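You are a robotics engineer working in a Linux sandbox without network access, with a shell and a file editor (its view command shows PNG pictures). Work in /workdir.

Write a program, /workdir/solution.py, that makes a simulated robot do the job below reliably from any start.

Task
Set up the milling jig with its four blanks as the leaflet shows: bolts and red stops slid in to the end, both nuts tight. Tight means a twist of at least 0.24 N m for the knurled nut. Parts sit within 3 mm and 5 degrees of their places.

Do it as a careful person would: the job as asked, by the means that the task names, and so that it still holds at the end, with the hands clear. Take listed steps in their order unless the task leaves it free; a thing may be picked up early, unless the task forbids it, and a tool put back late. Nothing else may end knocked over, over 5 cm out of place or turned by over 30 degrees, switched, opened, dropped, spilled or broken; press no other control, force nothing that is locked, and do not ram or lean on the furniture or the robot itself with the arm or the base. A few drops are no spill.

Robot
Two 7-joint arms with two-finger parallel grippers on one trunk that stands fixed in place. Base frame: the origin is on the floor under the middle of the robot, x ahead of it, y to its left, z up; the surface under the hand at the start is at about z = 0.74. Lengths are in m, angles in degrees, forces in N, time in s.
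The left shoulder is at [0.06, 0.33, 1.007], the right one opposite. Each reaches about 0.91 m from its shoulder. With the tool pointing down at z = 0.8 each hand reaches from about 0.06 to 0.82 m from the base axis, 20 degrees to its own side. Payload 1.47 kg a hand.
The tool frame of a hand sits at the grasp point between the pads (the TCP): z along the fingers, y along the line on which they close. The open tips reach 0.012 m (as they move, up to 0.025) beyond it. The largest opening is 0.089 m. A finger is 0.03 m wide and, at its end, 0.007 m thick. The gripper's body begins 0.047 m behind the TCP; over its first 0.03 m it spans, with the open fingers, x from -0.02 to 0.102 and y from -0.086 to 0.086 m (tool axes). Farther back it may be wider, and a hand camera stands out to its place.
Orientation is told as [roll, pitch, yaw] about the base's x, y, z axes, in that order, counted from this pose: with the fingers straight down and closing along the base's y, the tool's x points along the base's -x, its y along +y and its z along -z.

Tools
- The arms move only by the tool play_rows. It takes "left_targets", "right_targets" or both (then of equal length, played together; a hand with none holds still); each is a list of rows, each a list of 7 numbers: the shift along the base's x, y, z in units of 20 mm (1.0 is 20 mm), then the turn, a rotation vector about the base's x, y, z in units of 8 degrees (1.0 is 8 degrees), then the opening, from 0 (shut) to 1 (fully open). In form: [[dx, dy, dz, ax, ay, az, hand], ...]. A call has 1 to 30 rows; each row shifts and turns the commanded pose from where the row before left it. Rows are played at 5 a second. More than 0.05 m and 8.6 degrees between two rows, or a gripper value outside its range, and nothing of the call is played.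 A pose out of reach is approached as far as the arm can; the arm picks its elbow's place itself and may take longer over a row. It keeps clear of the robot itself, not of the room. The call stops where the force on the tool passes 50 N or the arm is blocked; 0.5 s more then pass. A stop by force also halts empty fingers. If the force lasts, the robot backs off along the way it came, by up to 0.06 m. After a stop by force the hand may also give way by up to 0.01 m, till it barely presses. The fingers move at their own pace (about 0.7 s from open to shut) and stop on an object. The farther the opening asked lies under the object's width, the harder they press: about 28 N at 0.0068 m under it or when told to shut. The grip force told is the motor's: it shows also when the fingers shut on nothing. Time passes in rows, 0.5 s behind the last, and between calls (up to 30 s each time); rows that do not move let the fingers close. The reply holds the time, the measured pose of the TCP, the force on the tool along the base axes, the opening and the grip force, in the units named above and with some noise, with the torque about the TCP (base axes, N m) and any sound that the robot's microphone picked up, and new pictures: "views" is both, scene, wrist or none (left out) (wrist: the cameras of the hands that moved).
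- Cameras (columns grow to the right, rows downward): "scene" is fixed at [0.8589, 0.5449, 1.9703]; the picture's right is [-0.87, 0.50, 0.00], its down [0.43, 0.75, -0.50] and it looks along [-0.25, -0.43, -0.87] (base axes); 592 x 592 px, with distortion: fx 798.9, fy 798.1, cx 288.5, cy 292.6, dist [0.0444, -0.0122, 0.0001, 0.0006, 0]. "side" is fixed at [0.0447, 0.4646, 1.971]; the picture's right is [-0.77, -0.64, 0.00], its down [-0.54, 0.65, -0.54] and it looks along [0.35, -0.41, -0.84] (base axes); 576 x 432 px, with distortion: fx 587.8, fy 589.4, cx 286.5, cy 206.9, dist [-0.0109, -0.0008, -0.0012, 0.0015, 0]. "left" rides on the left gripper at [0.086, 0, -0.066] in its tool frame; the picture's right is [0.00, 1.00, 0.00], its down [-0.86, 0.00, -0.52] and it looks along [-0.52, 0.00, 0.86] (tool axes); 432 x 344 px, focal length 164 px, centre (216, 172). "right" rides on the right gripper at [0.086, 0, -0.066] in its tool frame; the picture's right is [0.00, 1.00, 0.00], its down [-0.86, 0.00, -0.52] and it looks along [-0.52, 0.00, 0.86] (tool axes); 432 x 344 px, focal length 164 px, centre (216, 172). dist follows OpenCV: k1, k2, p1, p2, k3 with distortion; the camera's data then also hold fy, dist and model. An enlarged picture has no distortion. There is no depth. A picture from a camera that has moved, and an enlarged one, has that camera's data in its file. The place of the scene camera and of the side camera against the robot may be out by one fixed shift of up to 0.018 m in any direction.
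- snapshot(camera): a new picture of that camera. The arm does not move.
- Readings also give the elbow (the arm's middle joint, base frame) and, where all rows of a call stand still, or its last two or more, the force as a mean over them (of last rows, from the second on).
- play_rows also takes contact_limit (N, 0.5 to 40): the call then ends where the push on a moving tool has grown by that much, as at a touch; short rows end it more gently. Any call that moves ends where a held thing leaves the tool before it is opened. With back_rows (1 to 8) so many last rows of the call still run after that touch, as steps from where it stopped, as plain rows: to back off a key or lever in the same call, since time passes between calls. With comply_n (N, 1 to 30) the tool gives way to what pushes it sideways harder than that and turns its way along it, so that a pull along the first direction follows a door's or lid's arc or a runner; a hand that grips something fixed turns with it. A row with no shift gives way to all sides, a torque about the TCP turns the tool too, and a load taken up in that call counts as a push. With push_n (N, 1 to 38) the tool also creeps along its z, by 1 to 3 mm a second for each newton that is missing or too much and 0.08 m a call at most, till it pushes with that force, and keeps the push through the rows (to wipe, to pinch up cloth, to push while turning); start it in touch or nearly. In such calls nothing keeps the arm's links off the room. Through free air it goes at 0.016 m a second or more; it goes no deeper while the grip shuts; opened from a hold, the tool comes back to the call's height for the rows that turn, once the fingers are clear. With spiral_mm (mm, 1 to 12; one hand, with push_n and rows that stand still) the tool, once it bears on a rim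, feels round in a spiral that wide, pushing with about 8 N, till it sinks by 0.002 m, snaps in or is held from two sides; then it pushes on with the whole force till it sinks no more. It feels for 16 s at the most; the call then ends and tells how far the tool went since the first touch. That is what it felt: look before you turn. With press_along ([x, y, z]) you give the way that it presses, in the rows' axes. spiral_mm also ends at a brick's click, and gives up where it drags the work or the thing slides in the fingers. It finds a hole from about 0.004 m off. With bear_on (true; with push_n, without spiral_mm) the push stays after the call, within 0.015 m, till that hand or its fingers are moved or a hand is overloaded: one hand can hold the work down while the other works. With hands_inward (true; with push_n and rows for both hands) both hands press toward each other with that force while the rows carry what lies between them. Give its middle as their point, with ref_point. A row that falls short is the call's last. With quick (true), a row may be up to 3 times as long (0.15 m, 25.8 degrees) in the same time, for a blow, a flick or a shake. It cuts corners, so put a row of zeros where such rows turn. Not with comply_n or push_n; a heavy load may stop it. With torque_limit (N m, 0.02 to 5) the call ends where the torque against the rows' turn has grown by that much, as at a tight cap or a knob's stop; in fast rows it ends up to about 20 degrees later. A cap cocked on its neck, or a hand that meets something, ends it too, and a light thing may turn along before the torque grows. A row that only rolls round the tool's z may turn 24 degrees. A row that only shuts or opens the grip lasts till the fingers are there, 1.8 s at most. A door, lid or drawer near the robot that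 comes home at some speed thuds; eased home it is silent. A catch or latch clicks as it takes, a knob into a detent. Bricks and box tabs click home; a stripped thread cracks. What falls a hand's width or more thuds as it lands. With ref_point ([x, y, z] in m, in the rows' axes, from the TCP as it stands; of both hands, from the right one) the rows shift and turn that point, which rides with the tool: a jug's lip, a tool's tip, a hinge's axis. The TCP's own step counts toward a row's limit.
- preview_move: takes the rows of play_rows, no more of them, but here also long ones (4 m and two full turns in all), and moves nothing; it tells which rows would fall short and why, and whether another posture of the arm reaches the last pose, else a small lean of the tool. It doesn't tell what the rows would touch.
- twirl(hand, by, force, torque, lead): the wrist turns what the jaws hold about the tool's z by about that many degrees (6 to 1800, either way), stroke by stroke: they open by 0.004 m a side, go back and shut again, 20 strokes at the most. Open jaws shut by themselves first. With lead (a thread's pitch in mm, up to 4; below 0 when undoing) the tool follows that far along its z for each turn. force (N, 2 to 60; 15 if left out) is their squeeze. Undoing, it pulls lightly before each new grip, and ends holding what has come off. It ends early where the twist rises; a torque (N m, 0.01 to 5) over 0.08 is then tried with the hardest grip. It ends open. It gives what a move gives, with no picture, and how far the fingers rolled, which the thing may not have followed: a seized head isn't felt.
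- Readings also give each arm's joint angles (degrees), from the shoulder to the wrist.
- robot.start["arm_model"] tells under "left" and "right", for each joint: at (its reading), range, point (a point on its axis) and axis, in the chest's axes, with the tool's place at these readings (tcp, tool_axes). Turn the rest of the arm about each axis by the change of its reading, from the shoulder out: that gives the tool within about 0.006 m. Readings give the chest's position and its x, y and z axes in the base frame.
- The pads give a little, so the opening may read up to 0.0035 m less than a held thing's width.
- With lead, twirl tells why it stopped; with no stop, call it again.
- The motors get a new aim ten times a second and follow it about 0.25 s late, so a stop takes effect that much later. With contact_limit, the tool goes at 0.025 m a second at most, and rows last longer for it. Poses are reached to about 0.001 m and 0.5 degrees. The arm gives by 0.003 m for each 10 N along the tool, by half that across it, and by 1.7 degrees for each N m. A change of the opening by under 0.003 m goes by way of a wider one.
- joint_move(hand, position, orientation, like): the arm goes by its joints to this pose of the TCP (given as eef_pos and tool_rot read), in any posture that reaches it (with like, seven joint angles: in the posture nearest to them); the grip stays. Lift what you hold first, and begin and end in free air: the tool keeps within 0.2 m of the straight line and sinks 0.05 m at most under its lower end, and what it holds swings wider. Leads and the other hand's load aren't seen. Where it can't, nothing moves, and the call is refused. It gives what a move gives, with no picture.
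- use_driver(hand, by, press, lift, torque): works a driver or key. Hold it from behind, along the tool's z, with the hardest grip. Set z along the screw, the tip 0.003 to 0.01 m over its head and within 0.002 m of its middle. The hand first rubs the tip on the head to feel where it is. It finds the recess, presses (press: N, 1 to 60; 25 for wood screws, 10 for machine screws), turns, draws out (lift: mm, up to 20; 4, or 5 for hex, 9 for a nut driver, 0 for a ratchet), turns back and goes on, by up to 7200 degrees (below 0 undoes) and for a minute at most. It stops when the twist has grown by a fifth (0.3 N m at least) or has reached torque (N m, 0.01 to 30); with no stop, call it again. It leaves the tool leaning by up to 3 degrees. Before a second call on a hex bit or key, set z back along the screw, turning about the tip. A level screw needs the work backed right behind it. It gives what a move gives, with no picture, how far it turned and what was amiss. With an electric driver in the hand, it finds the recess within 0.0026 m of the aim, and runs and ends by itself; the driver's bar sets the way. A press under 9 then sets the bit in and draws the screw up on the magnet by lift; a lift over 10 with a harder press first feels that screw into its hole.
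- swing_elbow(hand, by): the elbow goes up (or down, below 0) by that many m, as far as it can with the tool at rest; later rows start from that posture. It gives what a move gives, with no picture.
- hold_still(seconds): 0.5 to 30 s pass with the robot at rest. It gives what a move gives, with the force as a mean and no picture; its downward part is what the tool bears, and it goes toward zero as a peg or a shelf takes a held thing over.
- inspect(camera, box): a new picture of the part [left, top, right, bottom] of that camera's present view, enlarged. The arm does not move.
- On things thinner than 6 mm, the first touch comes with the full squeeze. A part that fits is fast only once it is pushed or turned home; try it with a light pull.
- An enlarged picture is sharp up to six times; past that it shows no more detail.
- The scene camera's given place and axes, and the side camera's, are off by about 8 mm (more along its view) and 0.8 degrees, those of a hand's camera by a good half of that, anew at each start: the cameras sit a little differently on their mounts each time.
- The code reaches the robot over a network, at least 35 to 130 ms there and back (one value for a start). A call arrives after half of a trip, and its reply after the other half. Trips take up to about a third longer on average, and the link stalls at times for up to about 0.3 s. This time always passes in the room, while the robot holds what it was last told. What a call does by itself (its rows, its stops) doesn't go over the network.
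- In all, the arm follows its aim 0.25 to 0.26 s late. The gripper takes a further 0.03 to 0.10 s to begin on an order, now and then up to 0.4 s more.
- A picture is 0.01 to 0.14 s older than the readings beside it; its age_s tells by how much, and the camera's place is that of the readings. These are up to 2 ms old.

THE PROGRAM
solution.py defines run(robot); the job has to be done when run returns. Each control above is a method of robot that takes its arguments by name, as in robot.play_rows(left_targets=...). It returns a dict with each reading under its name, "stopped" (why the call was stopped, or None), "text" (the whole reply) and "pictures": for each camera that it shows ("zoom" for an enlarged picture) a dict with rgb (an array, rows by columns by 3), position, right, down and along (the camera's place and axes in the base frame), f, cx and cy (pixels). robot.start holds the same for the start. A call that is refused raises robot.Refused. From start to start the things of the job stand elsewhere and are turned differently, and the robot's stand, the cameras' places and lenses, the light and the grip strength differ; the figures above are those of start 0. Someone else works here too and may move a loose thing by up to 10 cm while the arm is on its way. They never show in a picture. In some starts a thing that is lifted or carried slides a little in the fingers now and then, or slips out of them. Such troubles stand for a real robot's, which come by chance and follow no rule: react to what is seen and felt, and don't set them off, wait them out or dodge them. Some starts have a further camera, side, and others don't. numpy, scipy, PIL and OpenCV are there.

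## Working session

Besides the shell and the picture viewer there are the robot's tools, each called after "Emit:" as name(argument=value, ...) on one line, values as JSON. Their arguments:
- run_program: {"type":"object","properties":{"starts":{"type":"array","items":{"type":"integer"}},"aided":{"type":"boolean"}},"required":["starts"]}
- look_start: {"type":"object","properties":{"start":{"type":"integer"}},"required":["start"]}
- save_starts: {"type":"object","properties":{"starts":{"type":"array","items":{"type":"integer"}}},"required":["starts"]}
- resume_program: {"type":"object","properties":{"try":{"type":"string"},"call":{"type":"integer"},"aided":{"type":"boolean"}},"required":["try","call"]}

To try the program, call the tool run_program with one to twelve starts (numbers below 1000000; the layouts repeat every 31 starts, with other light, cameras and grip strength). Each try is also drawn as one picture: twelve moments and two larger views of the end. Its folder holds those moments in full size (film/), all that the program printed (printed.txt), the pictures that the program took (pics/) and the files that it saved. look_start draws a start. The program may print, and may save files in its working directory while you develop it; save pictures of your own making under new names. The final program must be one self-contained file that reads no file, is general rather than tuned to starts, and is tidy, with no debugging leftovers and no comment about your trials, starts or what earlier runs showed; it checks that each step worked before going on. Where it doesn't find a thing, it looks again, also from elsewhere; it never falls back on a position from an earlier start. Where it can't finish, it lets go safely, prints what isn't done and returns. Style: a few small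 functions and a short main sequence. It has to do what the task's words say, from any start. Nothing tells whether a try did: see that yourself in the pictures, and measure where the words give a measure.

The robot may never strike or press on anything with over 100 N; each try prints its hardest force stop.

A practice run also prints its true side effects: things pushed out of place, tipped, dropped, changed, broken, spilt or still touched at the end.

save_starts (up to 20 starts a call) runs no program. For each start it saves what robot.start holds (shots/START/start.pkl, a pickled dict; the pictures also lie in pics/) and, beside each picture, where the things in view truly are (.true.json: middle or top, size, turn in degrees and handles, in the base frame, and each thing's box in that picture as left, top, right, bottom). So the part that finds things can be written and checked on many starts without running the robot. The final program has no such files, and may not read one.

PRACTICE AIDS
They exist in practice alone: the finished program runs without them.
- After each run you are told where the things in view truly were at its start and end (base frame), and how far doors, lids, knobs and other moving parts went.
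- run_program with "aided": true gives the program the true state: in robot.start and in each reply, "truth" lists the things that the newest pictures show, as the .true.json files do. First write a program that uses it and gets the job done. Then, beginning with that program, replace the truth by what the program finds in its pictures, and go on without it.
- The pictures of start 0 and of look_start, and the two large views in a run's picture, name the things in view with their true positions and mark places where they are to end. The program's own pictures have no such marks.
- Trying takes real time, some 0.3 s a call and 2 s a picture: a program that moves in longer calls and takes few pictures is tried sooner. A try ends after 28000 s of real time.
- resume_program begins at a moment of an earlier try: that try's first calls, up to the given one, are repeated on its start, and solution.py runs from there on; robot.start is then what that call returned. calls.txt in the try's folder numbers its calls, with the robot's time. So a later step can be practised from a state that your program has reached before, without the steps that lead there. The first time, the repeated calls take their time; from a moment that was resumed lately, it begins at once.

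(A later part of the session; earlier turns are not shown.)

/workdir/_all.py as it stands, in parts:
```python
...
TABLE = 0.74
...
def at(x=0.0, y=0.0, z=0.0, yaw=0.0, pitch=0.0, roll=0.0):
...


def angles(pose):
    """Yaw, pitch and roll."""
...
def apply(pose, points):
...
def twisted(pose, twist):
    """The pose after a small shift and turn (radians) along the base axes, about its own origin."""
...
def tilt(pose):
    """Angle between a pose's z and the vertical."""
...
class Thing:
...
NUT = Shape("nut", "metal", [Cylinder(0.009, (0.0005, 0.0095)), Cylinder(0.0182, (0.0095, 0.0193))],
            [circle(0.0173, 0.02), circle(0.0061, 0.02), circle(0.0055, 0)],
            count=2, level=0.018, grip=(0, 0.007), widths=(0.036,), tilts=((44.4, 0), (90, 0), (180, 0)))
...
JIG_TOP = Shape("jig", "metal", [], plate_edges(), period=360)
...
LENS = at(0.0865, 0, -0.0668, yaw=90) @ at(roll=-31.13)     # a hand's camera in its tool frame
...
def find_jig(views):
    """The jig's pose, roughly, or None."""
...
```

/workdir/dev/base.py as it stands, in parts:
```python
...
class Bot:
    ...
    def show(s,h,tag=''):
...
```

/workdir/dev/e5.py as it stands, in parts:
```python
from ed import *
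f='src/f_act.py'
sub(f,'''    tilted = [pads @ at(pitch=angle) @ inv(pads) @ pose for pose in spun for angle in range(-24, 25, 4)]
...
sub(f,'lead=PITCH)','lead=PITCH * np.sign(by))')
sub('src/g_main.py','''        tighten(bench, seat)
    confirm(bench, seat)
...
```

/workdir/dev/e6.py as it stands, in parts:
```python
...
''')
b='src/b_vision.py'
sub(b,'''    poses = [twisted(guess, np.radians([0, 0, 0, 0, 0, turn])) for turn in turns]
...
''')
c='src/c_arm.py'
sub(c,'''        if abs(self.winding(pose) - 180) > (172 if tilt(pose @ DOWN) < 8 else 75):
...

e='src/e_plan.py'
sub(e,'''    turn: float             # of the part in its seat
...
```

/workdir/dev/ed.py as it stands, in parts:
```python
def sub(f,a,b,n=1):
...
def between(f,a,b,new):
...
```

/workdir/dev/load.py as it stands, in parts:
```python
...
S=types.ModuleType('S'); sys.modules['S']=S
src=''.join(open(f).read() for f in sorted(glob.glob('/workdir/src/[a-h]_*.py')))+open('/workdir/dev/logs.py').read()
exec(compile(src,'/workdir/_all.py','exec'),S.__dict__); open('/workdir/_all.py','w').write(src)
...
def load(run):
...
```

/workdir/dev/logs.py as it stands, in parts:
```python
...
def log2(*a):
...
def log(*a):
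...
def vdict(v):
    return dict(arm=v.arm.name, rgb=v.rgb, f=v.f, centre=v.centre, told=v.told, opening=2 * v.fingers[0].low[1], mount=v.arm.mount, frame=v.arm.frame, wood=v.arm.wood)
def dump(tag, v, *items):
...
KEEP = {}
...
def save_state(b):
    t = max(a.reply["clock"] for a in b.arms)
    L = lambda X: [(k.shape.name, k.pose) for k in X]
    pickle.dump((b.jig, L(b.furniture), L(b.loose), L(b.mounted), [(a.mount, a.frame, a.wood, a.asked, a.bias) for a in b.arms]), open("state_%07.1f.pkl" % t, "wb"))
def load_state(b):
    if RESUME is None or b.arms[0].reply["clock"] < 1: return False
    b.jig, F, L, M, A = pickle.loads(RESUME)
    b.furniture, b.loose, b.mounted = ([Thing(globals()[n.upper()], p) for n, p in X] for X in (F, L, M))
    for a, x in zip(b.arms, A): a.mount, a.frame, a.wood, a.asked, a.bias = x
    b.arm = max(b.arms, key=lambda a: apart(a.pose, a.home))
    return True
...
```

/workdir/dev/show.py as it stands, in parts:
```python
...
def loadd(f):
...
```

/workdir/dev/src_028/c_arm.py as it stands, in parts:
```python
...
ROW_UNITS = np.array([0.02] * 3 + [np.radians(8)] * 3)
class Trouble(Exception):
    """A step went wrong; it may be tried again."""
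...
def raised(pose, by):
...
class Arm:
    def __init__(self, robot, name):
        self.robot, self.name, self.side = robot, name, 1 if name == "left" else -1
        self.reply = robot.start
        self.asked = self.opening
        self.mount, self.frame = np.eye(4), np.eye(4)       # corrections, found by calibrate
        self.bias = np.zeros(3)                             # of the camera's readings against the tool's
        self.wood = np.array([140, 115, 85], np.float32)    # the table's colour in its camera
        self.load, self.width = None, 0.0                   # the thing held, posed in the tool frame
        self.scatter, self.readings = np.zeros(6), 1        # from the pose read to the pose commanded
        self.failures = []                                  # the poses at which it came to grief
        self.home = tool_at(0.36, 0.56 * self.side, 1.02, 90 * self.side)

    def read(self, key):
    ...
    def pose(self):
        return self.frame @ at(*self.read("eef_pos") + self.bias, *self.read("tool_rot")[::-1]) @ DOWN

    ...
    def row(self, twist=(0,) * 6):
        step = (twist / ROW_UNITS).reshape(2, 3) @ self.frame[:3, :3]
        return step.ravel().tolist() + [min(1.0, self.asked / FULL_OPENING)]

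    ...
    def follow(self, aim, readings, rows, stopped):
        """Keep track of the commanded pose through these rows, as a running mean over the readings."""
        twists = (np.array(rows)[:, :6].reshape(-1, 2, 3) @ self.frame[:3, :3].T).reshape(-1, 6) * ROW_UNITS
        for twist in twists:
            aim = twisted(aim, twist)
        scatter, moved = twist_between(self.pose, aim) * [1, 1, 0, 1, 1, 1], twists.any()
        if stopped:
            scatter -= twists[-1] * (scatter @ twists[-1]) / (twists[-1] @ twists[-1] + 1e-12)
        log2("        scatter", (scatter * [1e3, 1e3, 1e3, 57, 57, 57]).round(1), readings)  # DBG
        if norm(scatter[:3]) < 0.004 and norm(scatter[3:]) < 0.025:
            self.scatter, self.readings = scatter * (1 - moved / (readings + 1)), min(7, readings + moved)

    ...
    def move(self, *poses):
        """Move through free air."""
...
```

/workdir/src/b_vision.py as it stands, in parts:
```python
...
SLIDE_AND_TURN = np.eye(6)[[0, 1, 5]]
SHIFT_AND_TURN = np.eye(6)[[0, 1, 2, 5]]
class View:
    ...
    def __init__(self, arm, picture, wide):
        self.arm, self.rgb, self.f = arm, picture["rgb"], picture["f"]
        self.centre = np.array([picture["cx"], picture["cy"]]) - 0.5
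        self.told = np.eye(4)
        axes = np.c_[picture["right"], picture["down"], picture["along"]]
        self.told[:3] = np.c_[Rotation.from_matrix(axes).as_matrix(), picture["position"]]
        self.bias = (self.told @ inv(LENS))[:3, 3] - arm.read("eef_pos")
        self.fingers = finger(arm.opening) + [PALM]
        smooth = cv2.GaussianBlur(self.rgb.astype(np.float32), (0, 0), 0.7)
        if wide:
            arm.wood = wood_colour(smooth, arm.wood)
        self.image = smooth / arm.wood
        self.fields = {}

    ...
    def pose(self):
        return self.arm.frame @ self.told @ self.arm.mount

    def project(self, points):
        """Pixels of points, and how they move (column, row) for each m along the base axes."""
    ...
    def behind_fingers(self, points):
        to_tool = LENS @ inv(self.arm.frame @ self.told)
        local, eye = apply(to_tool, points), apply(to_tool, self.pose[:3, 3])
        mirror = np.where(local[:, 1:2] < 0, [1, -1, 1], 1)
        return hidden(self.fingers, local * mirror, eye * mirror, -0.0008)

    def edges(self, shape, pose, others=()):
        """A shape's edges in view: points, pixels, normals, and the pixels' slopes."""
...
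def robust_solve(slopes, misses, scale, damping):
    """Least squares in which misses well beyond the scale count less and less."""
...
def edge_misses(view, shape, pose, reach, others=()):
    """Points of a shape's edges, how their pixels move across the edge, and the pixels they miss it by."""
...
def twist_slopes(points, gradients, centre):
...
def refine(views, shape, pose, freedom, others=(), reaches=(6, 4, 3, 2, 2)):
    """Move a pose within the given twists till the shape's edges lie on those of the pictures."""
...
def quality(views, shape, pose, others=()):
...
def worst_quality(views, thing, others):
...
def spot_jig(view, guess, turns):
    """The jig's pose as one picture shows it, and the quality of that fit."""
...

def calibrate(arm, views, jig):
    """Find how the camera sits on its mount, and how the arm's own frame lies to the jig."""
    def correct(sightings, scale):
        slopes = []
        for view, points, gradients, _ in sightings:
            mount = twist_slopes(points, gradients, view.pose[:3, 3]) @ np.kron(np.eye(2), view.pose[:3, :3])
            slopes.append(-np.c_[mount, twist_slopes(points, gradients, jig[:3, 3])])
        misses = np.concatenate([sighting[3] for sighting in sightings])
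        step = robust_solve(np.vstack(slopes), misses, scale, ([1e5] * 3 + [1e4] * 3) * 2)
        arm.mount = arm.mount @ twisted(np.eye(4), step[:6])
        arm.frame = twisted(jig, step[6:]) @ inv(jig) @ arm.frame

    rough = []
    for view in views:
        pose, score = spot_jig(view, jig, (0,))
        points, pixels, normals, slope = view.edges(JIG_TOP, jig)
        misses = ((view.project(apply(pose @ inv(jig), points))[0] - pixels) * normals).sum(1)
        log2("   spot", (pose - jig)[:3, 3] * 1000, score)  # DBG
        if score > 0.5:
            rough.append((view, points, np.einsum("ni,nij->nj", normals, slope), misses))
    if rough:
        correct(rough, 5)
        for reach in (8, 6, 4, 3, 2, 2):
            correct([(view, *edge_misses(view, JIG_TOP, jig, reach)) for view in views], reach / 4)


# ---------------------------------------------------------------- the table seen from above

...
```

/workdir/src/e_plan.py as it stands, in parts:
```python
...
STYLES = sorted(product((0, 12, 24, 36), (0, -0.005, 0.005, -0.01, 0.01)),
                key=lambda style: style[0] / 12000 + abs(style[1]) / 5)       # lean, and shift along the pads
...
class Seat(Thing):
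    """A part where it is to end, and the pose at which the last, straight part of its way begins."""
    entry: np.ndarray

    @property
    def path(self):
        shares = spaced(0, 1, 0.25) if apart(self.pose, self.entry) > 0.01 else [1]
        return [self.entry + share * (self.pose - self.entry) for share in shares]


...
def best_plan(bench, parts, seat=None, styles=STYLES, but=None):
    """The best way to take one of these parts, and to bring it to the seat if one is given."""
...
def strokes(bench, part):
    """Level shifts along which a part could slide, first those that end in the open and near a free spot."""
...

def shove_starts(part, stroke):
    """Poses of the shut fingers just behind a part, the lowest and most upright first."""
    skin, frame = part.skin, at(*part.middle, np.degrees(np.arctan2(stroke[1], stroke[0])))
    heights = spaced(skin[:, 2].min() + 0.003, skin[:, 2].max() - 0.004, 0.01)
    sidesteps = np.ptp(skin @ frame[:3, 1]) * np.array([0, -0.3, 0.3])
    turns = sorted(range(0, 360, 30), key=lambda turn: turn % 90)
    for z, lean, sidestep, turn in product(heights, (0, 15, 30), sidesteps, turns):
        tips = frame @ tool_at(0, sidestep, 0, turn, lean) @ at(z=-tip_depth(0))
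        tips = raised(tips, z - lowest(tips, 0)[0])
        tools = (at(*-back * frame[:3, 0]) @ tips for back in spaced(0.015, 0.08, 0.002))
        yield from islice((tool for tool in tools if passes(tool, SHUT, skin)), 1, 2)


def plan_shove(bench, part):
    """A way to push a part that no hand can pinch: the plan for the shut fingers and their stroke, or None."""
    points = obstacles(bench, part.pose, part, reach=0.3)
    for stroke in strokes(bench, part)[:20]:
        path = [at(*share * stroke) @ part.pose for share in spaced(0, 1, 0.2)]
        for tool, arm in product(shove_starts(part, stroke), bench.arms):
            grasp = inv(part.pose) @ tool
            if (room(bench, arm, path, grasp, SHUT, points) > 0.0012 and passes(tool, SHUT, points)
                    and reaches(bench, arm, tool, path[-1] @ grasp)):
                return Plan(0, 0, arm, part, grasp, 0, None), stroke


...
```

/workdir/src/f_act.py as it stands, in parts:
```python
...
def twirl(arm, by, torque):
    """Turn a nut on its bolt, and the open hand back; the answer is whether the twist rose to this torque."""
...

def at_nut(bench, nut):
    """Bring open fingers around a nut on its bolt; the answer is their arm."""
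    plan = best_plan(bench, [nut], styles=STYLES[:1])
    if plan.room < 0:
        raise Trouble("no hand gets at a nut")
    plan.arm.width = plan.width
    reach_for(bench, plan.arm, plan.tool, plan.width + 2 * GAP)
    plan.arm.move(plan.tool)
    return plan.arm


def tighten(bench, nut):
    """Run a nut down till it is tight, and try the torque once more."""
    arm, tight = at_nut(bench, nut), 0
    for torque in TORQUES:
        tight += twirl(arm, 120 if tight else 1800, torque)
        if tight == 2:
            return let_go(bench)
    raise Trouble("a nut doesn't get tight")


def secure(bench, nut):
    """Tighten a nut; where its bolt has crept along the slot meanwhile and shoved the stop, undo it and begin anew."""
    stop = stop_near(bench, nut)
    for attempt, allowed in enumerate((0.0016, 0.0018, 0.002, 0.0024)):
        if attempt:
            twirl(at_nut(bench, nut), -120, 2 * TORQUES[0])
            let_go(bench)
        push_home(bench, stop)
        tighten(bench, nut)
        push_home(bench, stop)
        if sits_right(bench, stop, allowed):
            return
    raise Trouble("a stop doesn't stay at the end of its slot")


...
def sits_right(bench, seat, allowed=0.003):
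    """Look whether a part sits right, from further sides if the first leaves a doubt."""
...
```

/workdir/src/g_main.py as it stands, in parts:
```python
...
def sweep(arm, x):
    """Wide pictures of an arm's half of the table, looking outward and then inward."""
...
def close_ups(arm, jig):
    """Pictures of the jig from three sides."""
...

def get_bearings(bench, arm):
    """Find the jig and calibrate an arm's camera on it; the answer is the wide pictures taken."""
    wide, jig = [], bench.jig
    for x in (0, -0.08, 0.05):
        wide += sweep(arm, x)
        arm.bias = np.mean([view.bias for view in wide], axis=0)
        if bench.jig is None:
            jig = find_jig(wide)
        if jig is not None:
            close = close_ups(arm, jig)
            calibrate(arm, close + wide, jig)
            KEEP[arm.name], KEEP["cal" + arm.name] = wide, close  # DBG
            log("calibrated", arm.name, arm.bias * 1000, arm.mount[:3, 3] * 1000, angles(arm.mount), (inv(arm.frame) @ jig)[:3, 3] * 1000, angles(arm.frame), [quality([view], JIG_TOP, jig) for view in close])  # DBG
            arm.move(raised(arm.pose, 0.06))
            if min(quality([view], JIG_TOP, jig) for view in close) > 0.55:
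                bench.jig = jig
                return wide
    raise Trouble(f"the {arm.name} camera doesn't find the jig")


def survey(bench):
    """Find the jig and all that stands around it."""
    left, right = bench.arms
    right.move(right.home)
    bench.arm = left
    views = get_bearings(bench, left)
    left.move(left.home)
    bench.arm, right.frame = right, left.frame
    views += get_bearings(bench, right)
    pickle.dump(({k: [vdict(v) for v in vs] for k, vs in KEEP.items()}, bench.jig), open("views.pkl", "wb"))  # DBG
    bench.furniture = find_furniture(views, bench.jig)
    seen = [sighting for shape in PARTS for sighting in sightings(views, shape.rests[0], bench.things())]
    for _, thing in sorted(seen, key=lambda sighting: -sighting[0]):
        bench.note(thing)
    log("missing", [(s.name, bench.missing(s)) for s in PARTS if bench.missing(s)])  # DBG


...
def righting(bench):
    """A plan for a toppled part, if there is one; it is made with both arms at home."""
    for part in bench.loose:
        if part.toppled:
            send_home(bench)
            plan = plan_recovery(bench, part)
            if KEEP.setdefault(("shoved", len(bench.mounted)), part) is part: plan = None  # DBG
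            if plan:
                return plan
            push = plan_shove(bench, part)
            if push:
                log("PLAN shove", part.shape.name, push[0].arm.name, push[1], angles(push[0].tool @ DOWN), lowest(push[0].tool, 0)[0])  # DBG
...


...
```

```bash
cd /workdir && cp -r src dev/src_030 && cd dev && python - <<'EOF'
from ed import *
B,C,G,F='src/b_vision.py','src/c_arm.py','src/g_main.py','src/f_act.py'
sub(B,"        return self.arm.frame @ self.told @ self.arm.mount","        return self.arm.unbias @ self.told @ self.arm.mount")
sub(B,"inv(self.arm.frame @ self.told)","inv(self.arm.unbias @ self.told)")
between(B,'def calibrate(','# ---------------------------------------------------------------- the table seen','''def adjust(arms, jig, sightings, scale):
    """Correct the cameras' mounts and the jig's pose, which is the answer, by what its edges miss."""
    slopes = []
    for view, points, gradients, _ in sightings:
        mount = twist_slopes(points, gradients, view.pose[:3, 3]) @ np.kron(np.eye(2), view.pose[:3, :3])
        slopes.append(np.hstack([-mount * (view.arm is arm) for arm in arms]
                                + [twist_slopes(points, gradients, jig[:3, 3]) @ SLIDE_AND_TURN.T]))
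    misses = np.concatenate([sighting[3] for sighting in sightings])
    step = robust_solve(np.vstack(slopes), misses, scale, ([1e5] * 3 + [1e4] * 3) * 2 + [1e5, 1e5, 1e3])
    for arm, twist in zip(arms, (step[:6], step[6:12])):
        arm.mount = arm.mount @ twisted(np.eye(4), twist)
    return twisted(jig, step[12:] @ SLIDE_AND_TURN)


def calibrate(arms, views, jig):
    """Find how the cameras sit on their mounts; the answer is the jig's exact pose."""
    rough = []
    for view in views:
        pose, score = spot_jig(view, jig, (0,))
        points, pixels, normals, slope = view.edges(JIG_TOP, jig)
        misses = ((view.project(apply(pose @ inv(jig), points))[0] - pixels) * normals).sum(1)
        log2("   spot", (pose - jig)[:3, 3] * 1000, score)  # DBG
        if score > 0.5:
            rough.append((view, points, np.einsum("ni,nij->nj", normals, slope), misses))
    if rough:
        jig = adjust(arms, jig, rough, 5)
        for reach in (8, 6, 4, 3, 2, 2):
            jig = adjust(arms, jig, [(view, *edge_misses(view, JIG_TOP, jig, reach)) for view in views], reach / 4)
    return jig


''')
sub(C,'''        self.mount, self.frame = np.eye(4), np.eye(4)       # corrections, found by calibrate
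        self.bias = np.zeros(3)                             # of the camera's readings against the tool's
''','''        self.mount, self.unbias = np.eye(4), np.eye(4)      # correct its camera's place, in its own and in base axes
''')
sub(C,'self.frame @ at(*self.read("eef_pos") + self.bias, ','at(*self.read("eef_pos"), ')
sub(C,'''    @property
    def shoulder(self):
        return apply(self.frame, [0.06, 0.33 * self.side, 1.007])

''','')
sub(C,'''        self.home = ''','''        self.shoulder = np.array([0.06, 0.33 * self.side, 1.007])
        self.home = ''')
sub(C,'''        step = (twist / ROW_UNITS).reshape(2, 3) @ self.frame[:3, :3]
        return step.ravel().tolist() + ''','''        return (twist / ROW_UNITS).tolist() + ''')
sub(C,"twists = (np.array(rows)[:, :6].reshape(-1, 2, 3) @ self.frame[:3, :3].T).reshape(-1, 6) * ROW_UNITS","twists = np.array(rows)[:, :6] * ROW_UNITS")
between(G,'def get_bearings(','    pickle.dump(','''def get_bearings(bench, arm, earlier):
    """Find the jig and calibrate an arm's camera on it; the answer is the earlier pictures and the new ones."""
    wide, jig, bench.arm = [], bench.jig, arm
    for x in (0, -0.08, 0.05):
        wide += sweep(arm, x)
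        arm.mount, arm.unbias = np.eye(4), at(*-np.mean([view.bias for view in wide], axis=0))
        if bench.jig is None:
            jig = find_jig(wide)
        if jig is not None:
            close = close_ups(arm, jig)
            arm.move(raised(arm.pose, 0.06))
            jig = calibrate(bench.arms, earlier + wide + close, jig)
            KEEP[arm.name], KEEP["cal" + arm.name] = wide, close  # DBG
            log("calibrated", arm.name, arm.mount[:3, 3] * 1000, angles(arm.mount), jig[:2, 3] * 1000, angles(jig)[0], [quality([view], JIG_TOP, jig) for view in close])  # DBG
            if worst_quality(close, Thing(JIG_TOP, jig), []) > 0.55:
                bench.jig = jig
                return earlier + wide + close
    raise Trouble(f"the {arm.name} camera doesn't find the jig")


def survey(bench):
    """Find the jig and all that stands around it."""
    left, right = bench.arms
    right.move(right.home)
    views = get_bearings(bench, left, [])
    left.move(left.home)
    views = [view for view in get_bearings(bench, right, views) if view.wide]
''')
sub(B,'''        self.arm, self.rgb, self.f = arm, picture["rgb"], picture["f"]''','''        self.arm, self.rgb, self.f, self.wide = arm, picture["rgb"], picture["f"], wide''')
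sub(G,'''            if KEEP.setdefault(("shoved", len(bench.mounted)), part) is part: plan = None  # DBG
''','')
sub('dev/logs.py','frame=v.arm.frame','frame=v.arm.unbias')
sub('dev/logs.py','(a.mount, a.frame, a.wood, a.asked, a.bias) for','(a.mount, a.unbias, a.wood, a.asked, -a.unbias[:3, 3]) for')
sub('dev/logs.py','a.mount, a.frame, a.wood, a.asked, a.bias = x','a.mount, a.unbias, a.wood, a.asked, _ = x')
sub('dev/show.py','a.frame','a.unbias')
# nut bias, steeper shoves
sub(F,'''def at_nut(bench, nut):
    """Bring open fingers around a nut on its bolt; the answer is their arm."""
    plan = best_plan(bench, [nut], styles=STYLES[:1])
''','''def at_nut(bench, nut, ahead):
    """Bring open fingers around a nut, so far toward the end of the slot; the answer is their arm."""
    plan = best_plan(bench, [Thing(NUT, nut.pose @ at(ahead))], styles=STYLES[:1], but=nut)
''')
sub(F,'def tighten(bench, nut):','def tighten(bench, nut, ahead):')
sub(F,'arm, tight = at_nut(bench, nut), 0','arm, tight = at_nut(bench, nut, ahead), 0')
sub(F,'''    for attempt, allowed in enumerate((0.0016, 0.0018, 0.002, 0.0024)):
        if attempt:
            twirl(at_nut(bench, nut), ''','''    for attempt in range(5):
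        if attempt:
            twirl(at_nut(bench, nut, 0), ''')
sub(F,'        tighten(bench, nut)\n','        tighten(bench, nut, 0.0012 + 0.0004 * attempt)\n')
sub(F,'sits_right(bench, stop, allowed)','sits_right(bench, stop, 0.0016 + 0.0002 * attempt)')
E='src/e_plan.py'
sub(E,'def shove_starts(part, stroke):','def shove_starts(part, stroke, leans):')
sub(E,'product(heights, (0, 15, 30), sidesteps','product(heights, leans, sidesteps')
sub(E,'    for stroke in strokes(bench, part)[:20]:','    for leans, stroke in product(((0, 15, 30), (45, 60)), strokes(bench, part)[:24]):')
sub(E,'shove_starts(part, stroke), bench','shove_starts(part, stroke, leans), bench')
EOF
grep -n "frame\b" ../src/c_arm.py ../src/b_vision.py ../src/g_main.py ../src/f_act.py | head; cat > t29.py <<'EOF'
"""joint calibration from scratch on stored views"""
from show import *
np.set_printoptions(precision=2); out={}
for d in sorted(sum((glob.glob(f'/workdir/runs/{k}_*') for k in sys.argv[1:]),[])):
    r=d.split('/')[-1]; jig0,F,L,M,A=pickle.load(open(sorted(glob.glob(d+'/state*'))[0],'rb'))
    true=np.r_[np.round((jig0[0,3]-.04)/.05)*.05+.04,np.round(jig0[1,3]/.05)*.05]
    V,b,arms=load(r)
    for arm,a in zip(b.arms,A): arm.unbias=at(*-a[4])
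    j1=calibrate(b.arms,V['left']+V['calleft'],find_jig(V['left']))
    jig=calibrate(b.arms,V['left']+V['calleft']+V['right']+V['calright'],j1)
    for k,v in dict(x1=(j1[0,3]-true[0])*1e3,yaw1=angles(j1)[0],x=(jig[0,3]-true[0])*1e3,y=(jig[1,3]-true[1])*1e3,yaw=angles(jig)[0],q=worst_quality(V['calleft']+V['calright'],Thing(JIG_TOP,jig),[])).items(): out.setdefault(k,[]).append(v)
    def new(v): v.arm.mount,v.arm.unbias=arms[v.arm.name].mount,arms[v.arm.name].unbias
    Fs=sorted(glob.glob(d+'/d*recognise*'))
    for f1,f2 in zip(Fs[::2],Fs[1::2]):
        (v1,it),(v2,_)=loadd(f1),loadd(f2); shape,pose,known=it[0]
        if tilt(pose)>1 or quality([v1,v2],shape,pose,known)<.5: continue
        raw=inv(v1.arm.unbias)@pose; new(v1);new(v2)
        p=refine([v1,v2],shape,v1.arm.unbias@raw,SHIFT_AND_TURN,known,(9,7,5,3,2,2)); out.setdefault('z',[]).append((p[2,3]-TABLE)*1000)
    for f in sorted(glob.glob(d+'/d*hold_liner*'))[:2]:
        v,it=loadd(f); shape,pose,_=it[0]; raw=inv(v.arm.unbias)@pose; new(v)
        p=refine([v],shape,v.arm.unbias@raw,np.eye(6)[:3],(),(9,7,5,3,2,2)); out.setdefault('holdy',[]).append((LENS@inv(v.told)@inv(v.arm.unbias)@p)[1,3]*1000)
for k,v in out.items(): print(k,len(v),'mean %.2f sd %.2f'%(np.mean(v),np.std(v)),np.sort(v).round(2)[[0,1,-2,-1]])
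EOF
time python t29.py 028 029 030; rm -f log.txt
```

```text
../src/c_arm.py:40:        self.load, self.width = None, 0.0                   # the thing held, posed in the tool frame
x1 36 mean -0.06 sd 0.19 [-0.54 -0.43  0.25  0.32]
yaw1 36 mean 0.01 sd 0.04 [-0.07 -0.05  0.08  0.09]
x 36 mean -0.04 sd 0.17 [-0.47 -0.33  0.22  0.3 ]
y 36 mean 0.25 sd 0.19 [-0.24 -0.18  0.51  0.55]
yaw 36 mean 0.01 sd 0.03 [-0.06 -0.04  0.06  0.1 ]
q 36 mean 0.89 sd 0.01 [0.86 0.87 0.9  0.91]
z 108 mean 0.28 sd 0.40 [-0.76 -0.32  1.29  1.34]
holdy 70 mean -0.01 sd 0.27 [-0.46 -0.43  0.6   0.72]
real	2m45.846s
user	4m26.184s
sys	0m0.623s
```

```bash
cd /workdir && cat build.sh && wc -l src/*.py
```

```text
#!/bin/bash
# ./build.sh [state.pkl] -> dev solution ; ./build.sh final -> clean solution
cd /workdir
if [ "$1" = final ]; then
  cat src/[a-h]_*.py | grep -v '# DBG$' > solution.py
else
  cat src/[a-h]_*.py dev/logs.py > solution.py
  [ -n "$1" ] && python -c "print('RESUME =',repr(open('$1','rb').read()))" >> solution.py
  [ -n "$2" ] && echo "LIMIT = $2" >> solution.py
fi
python -c "import ast;ast.parse(open('solution.py').read())"; wc solution.py
  317 src/a_shapes.py
  306 src/b_vision.py
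  208 src/c_arm.py
  125 src/d_bench.py
  398 src/e_plan.py
  415 src/f_act.py
  160 src/g_main.py
 1929 total
```

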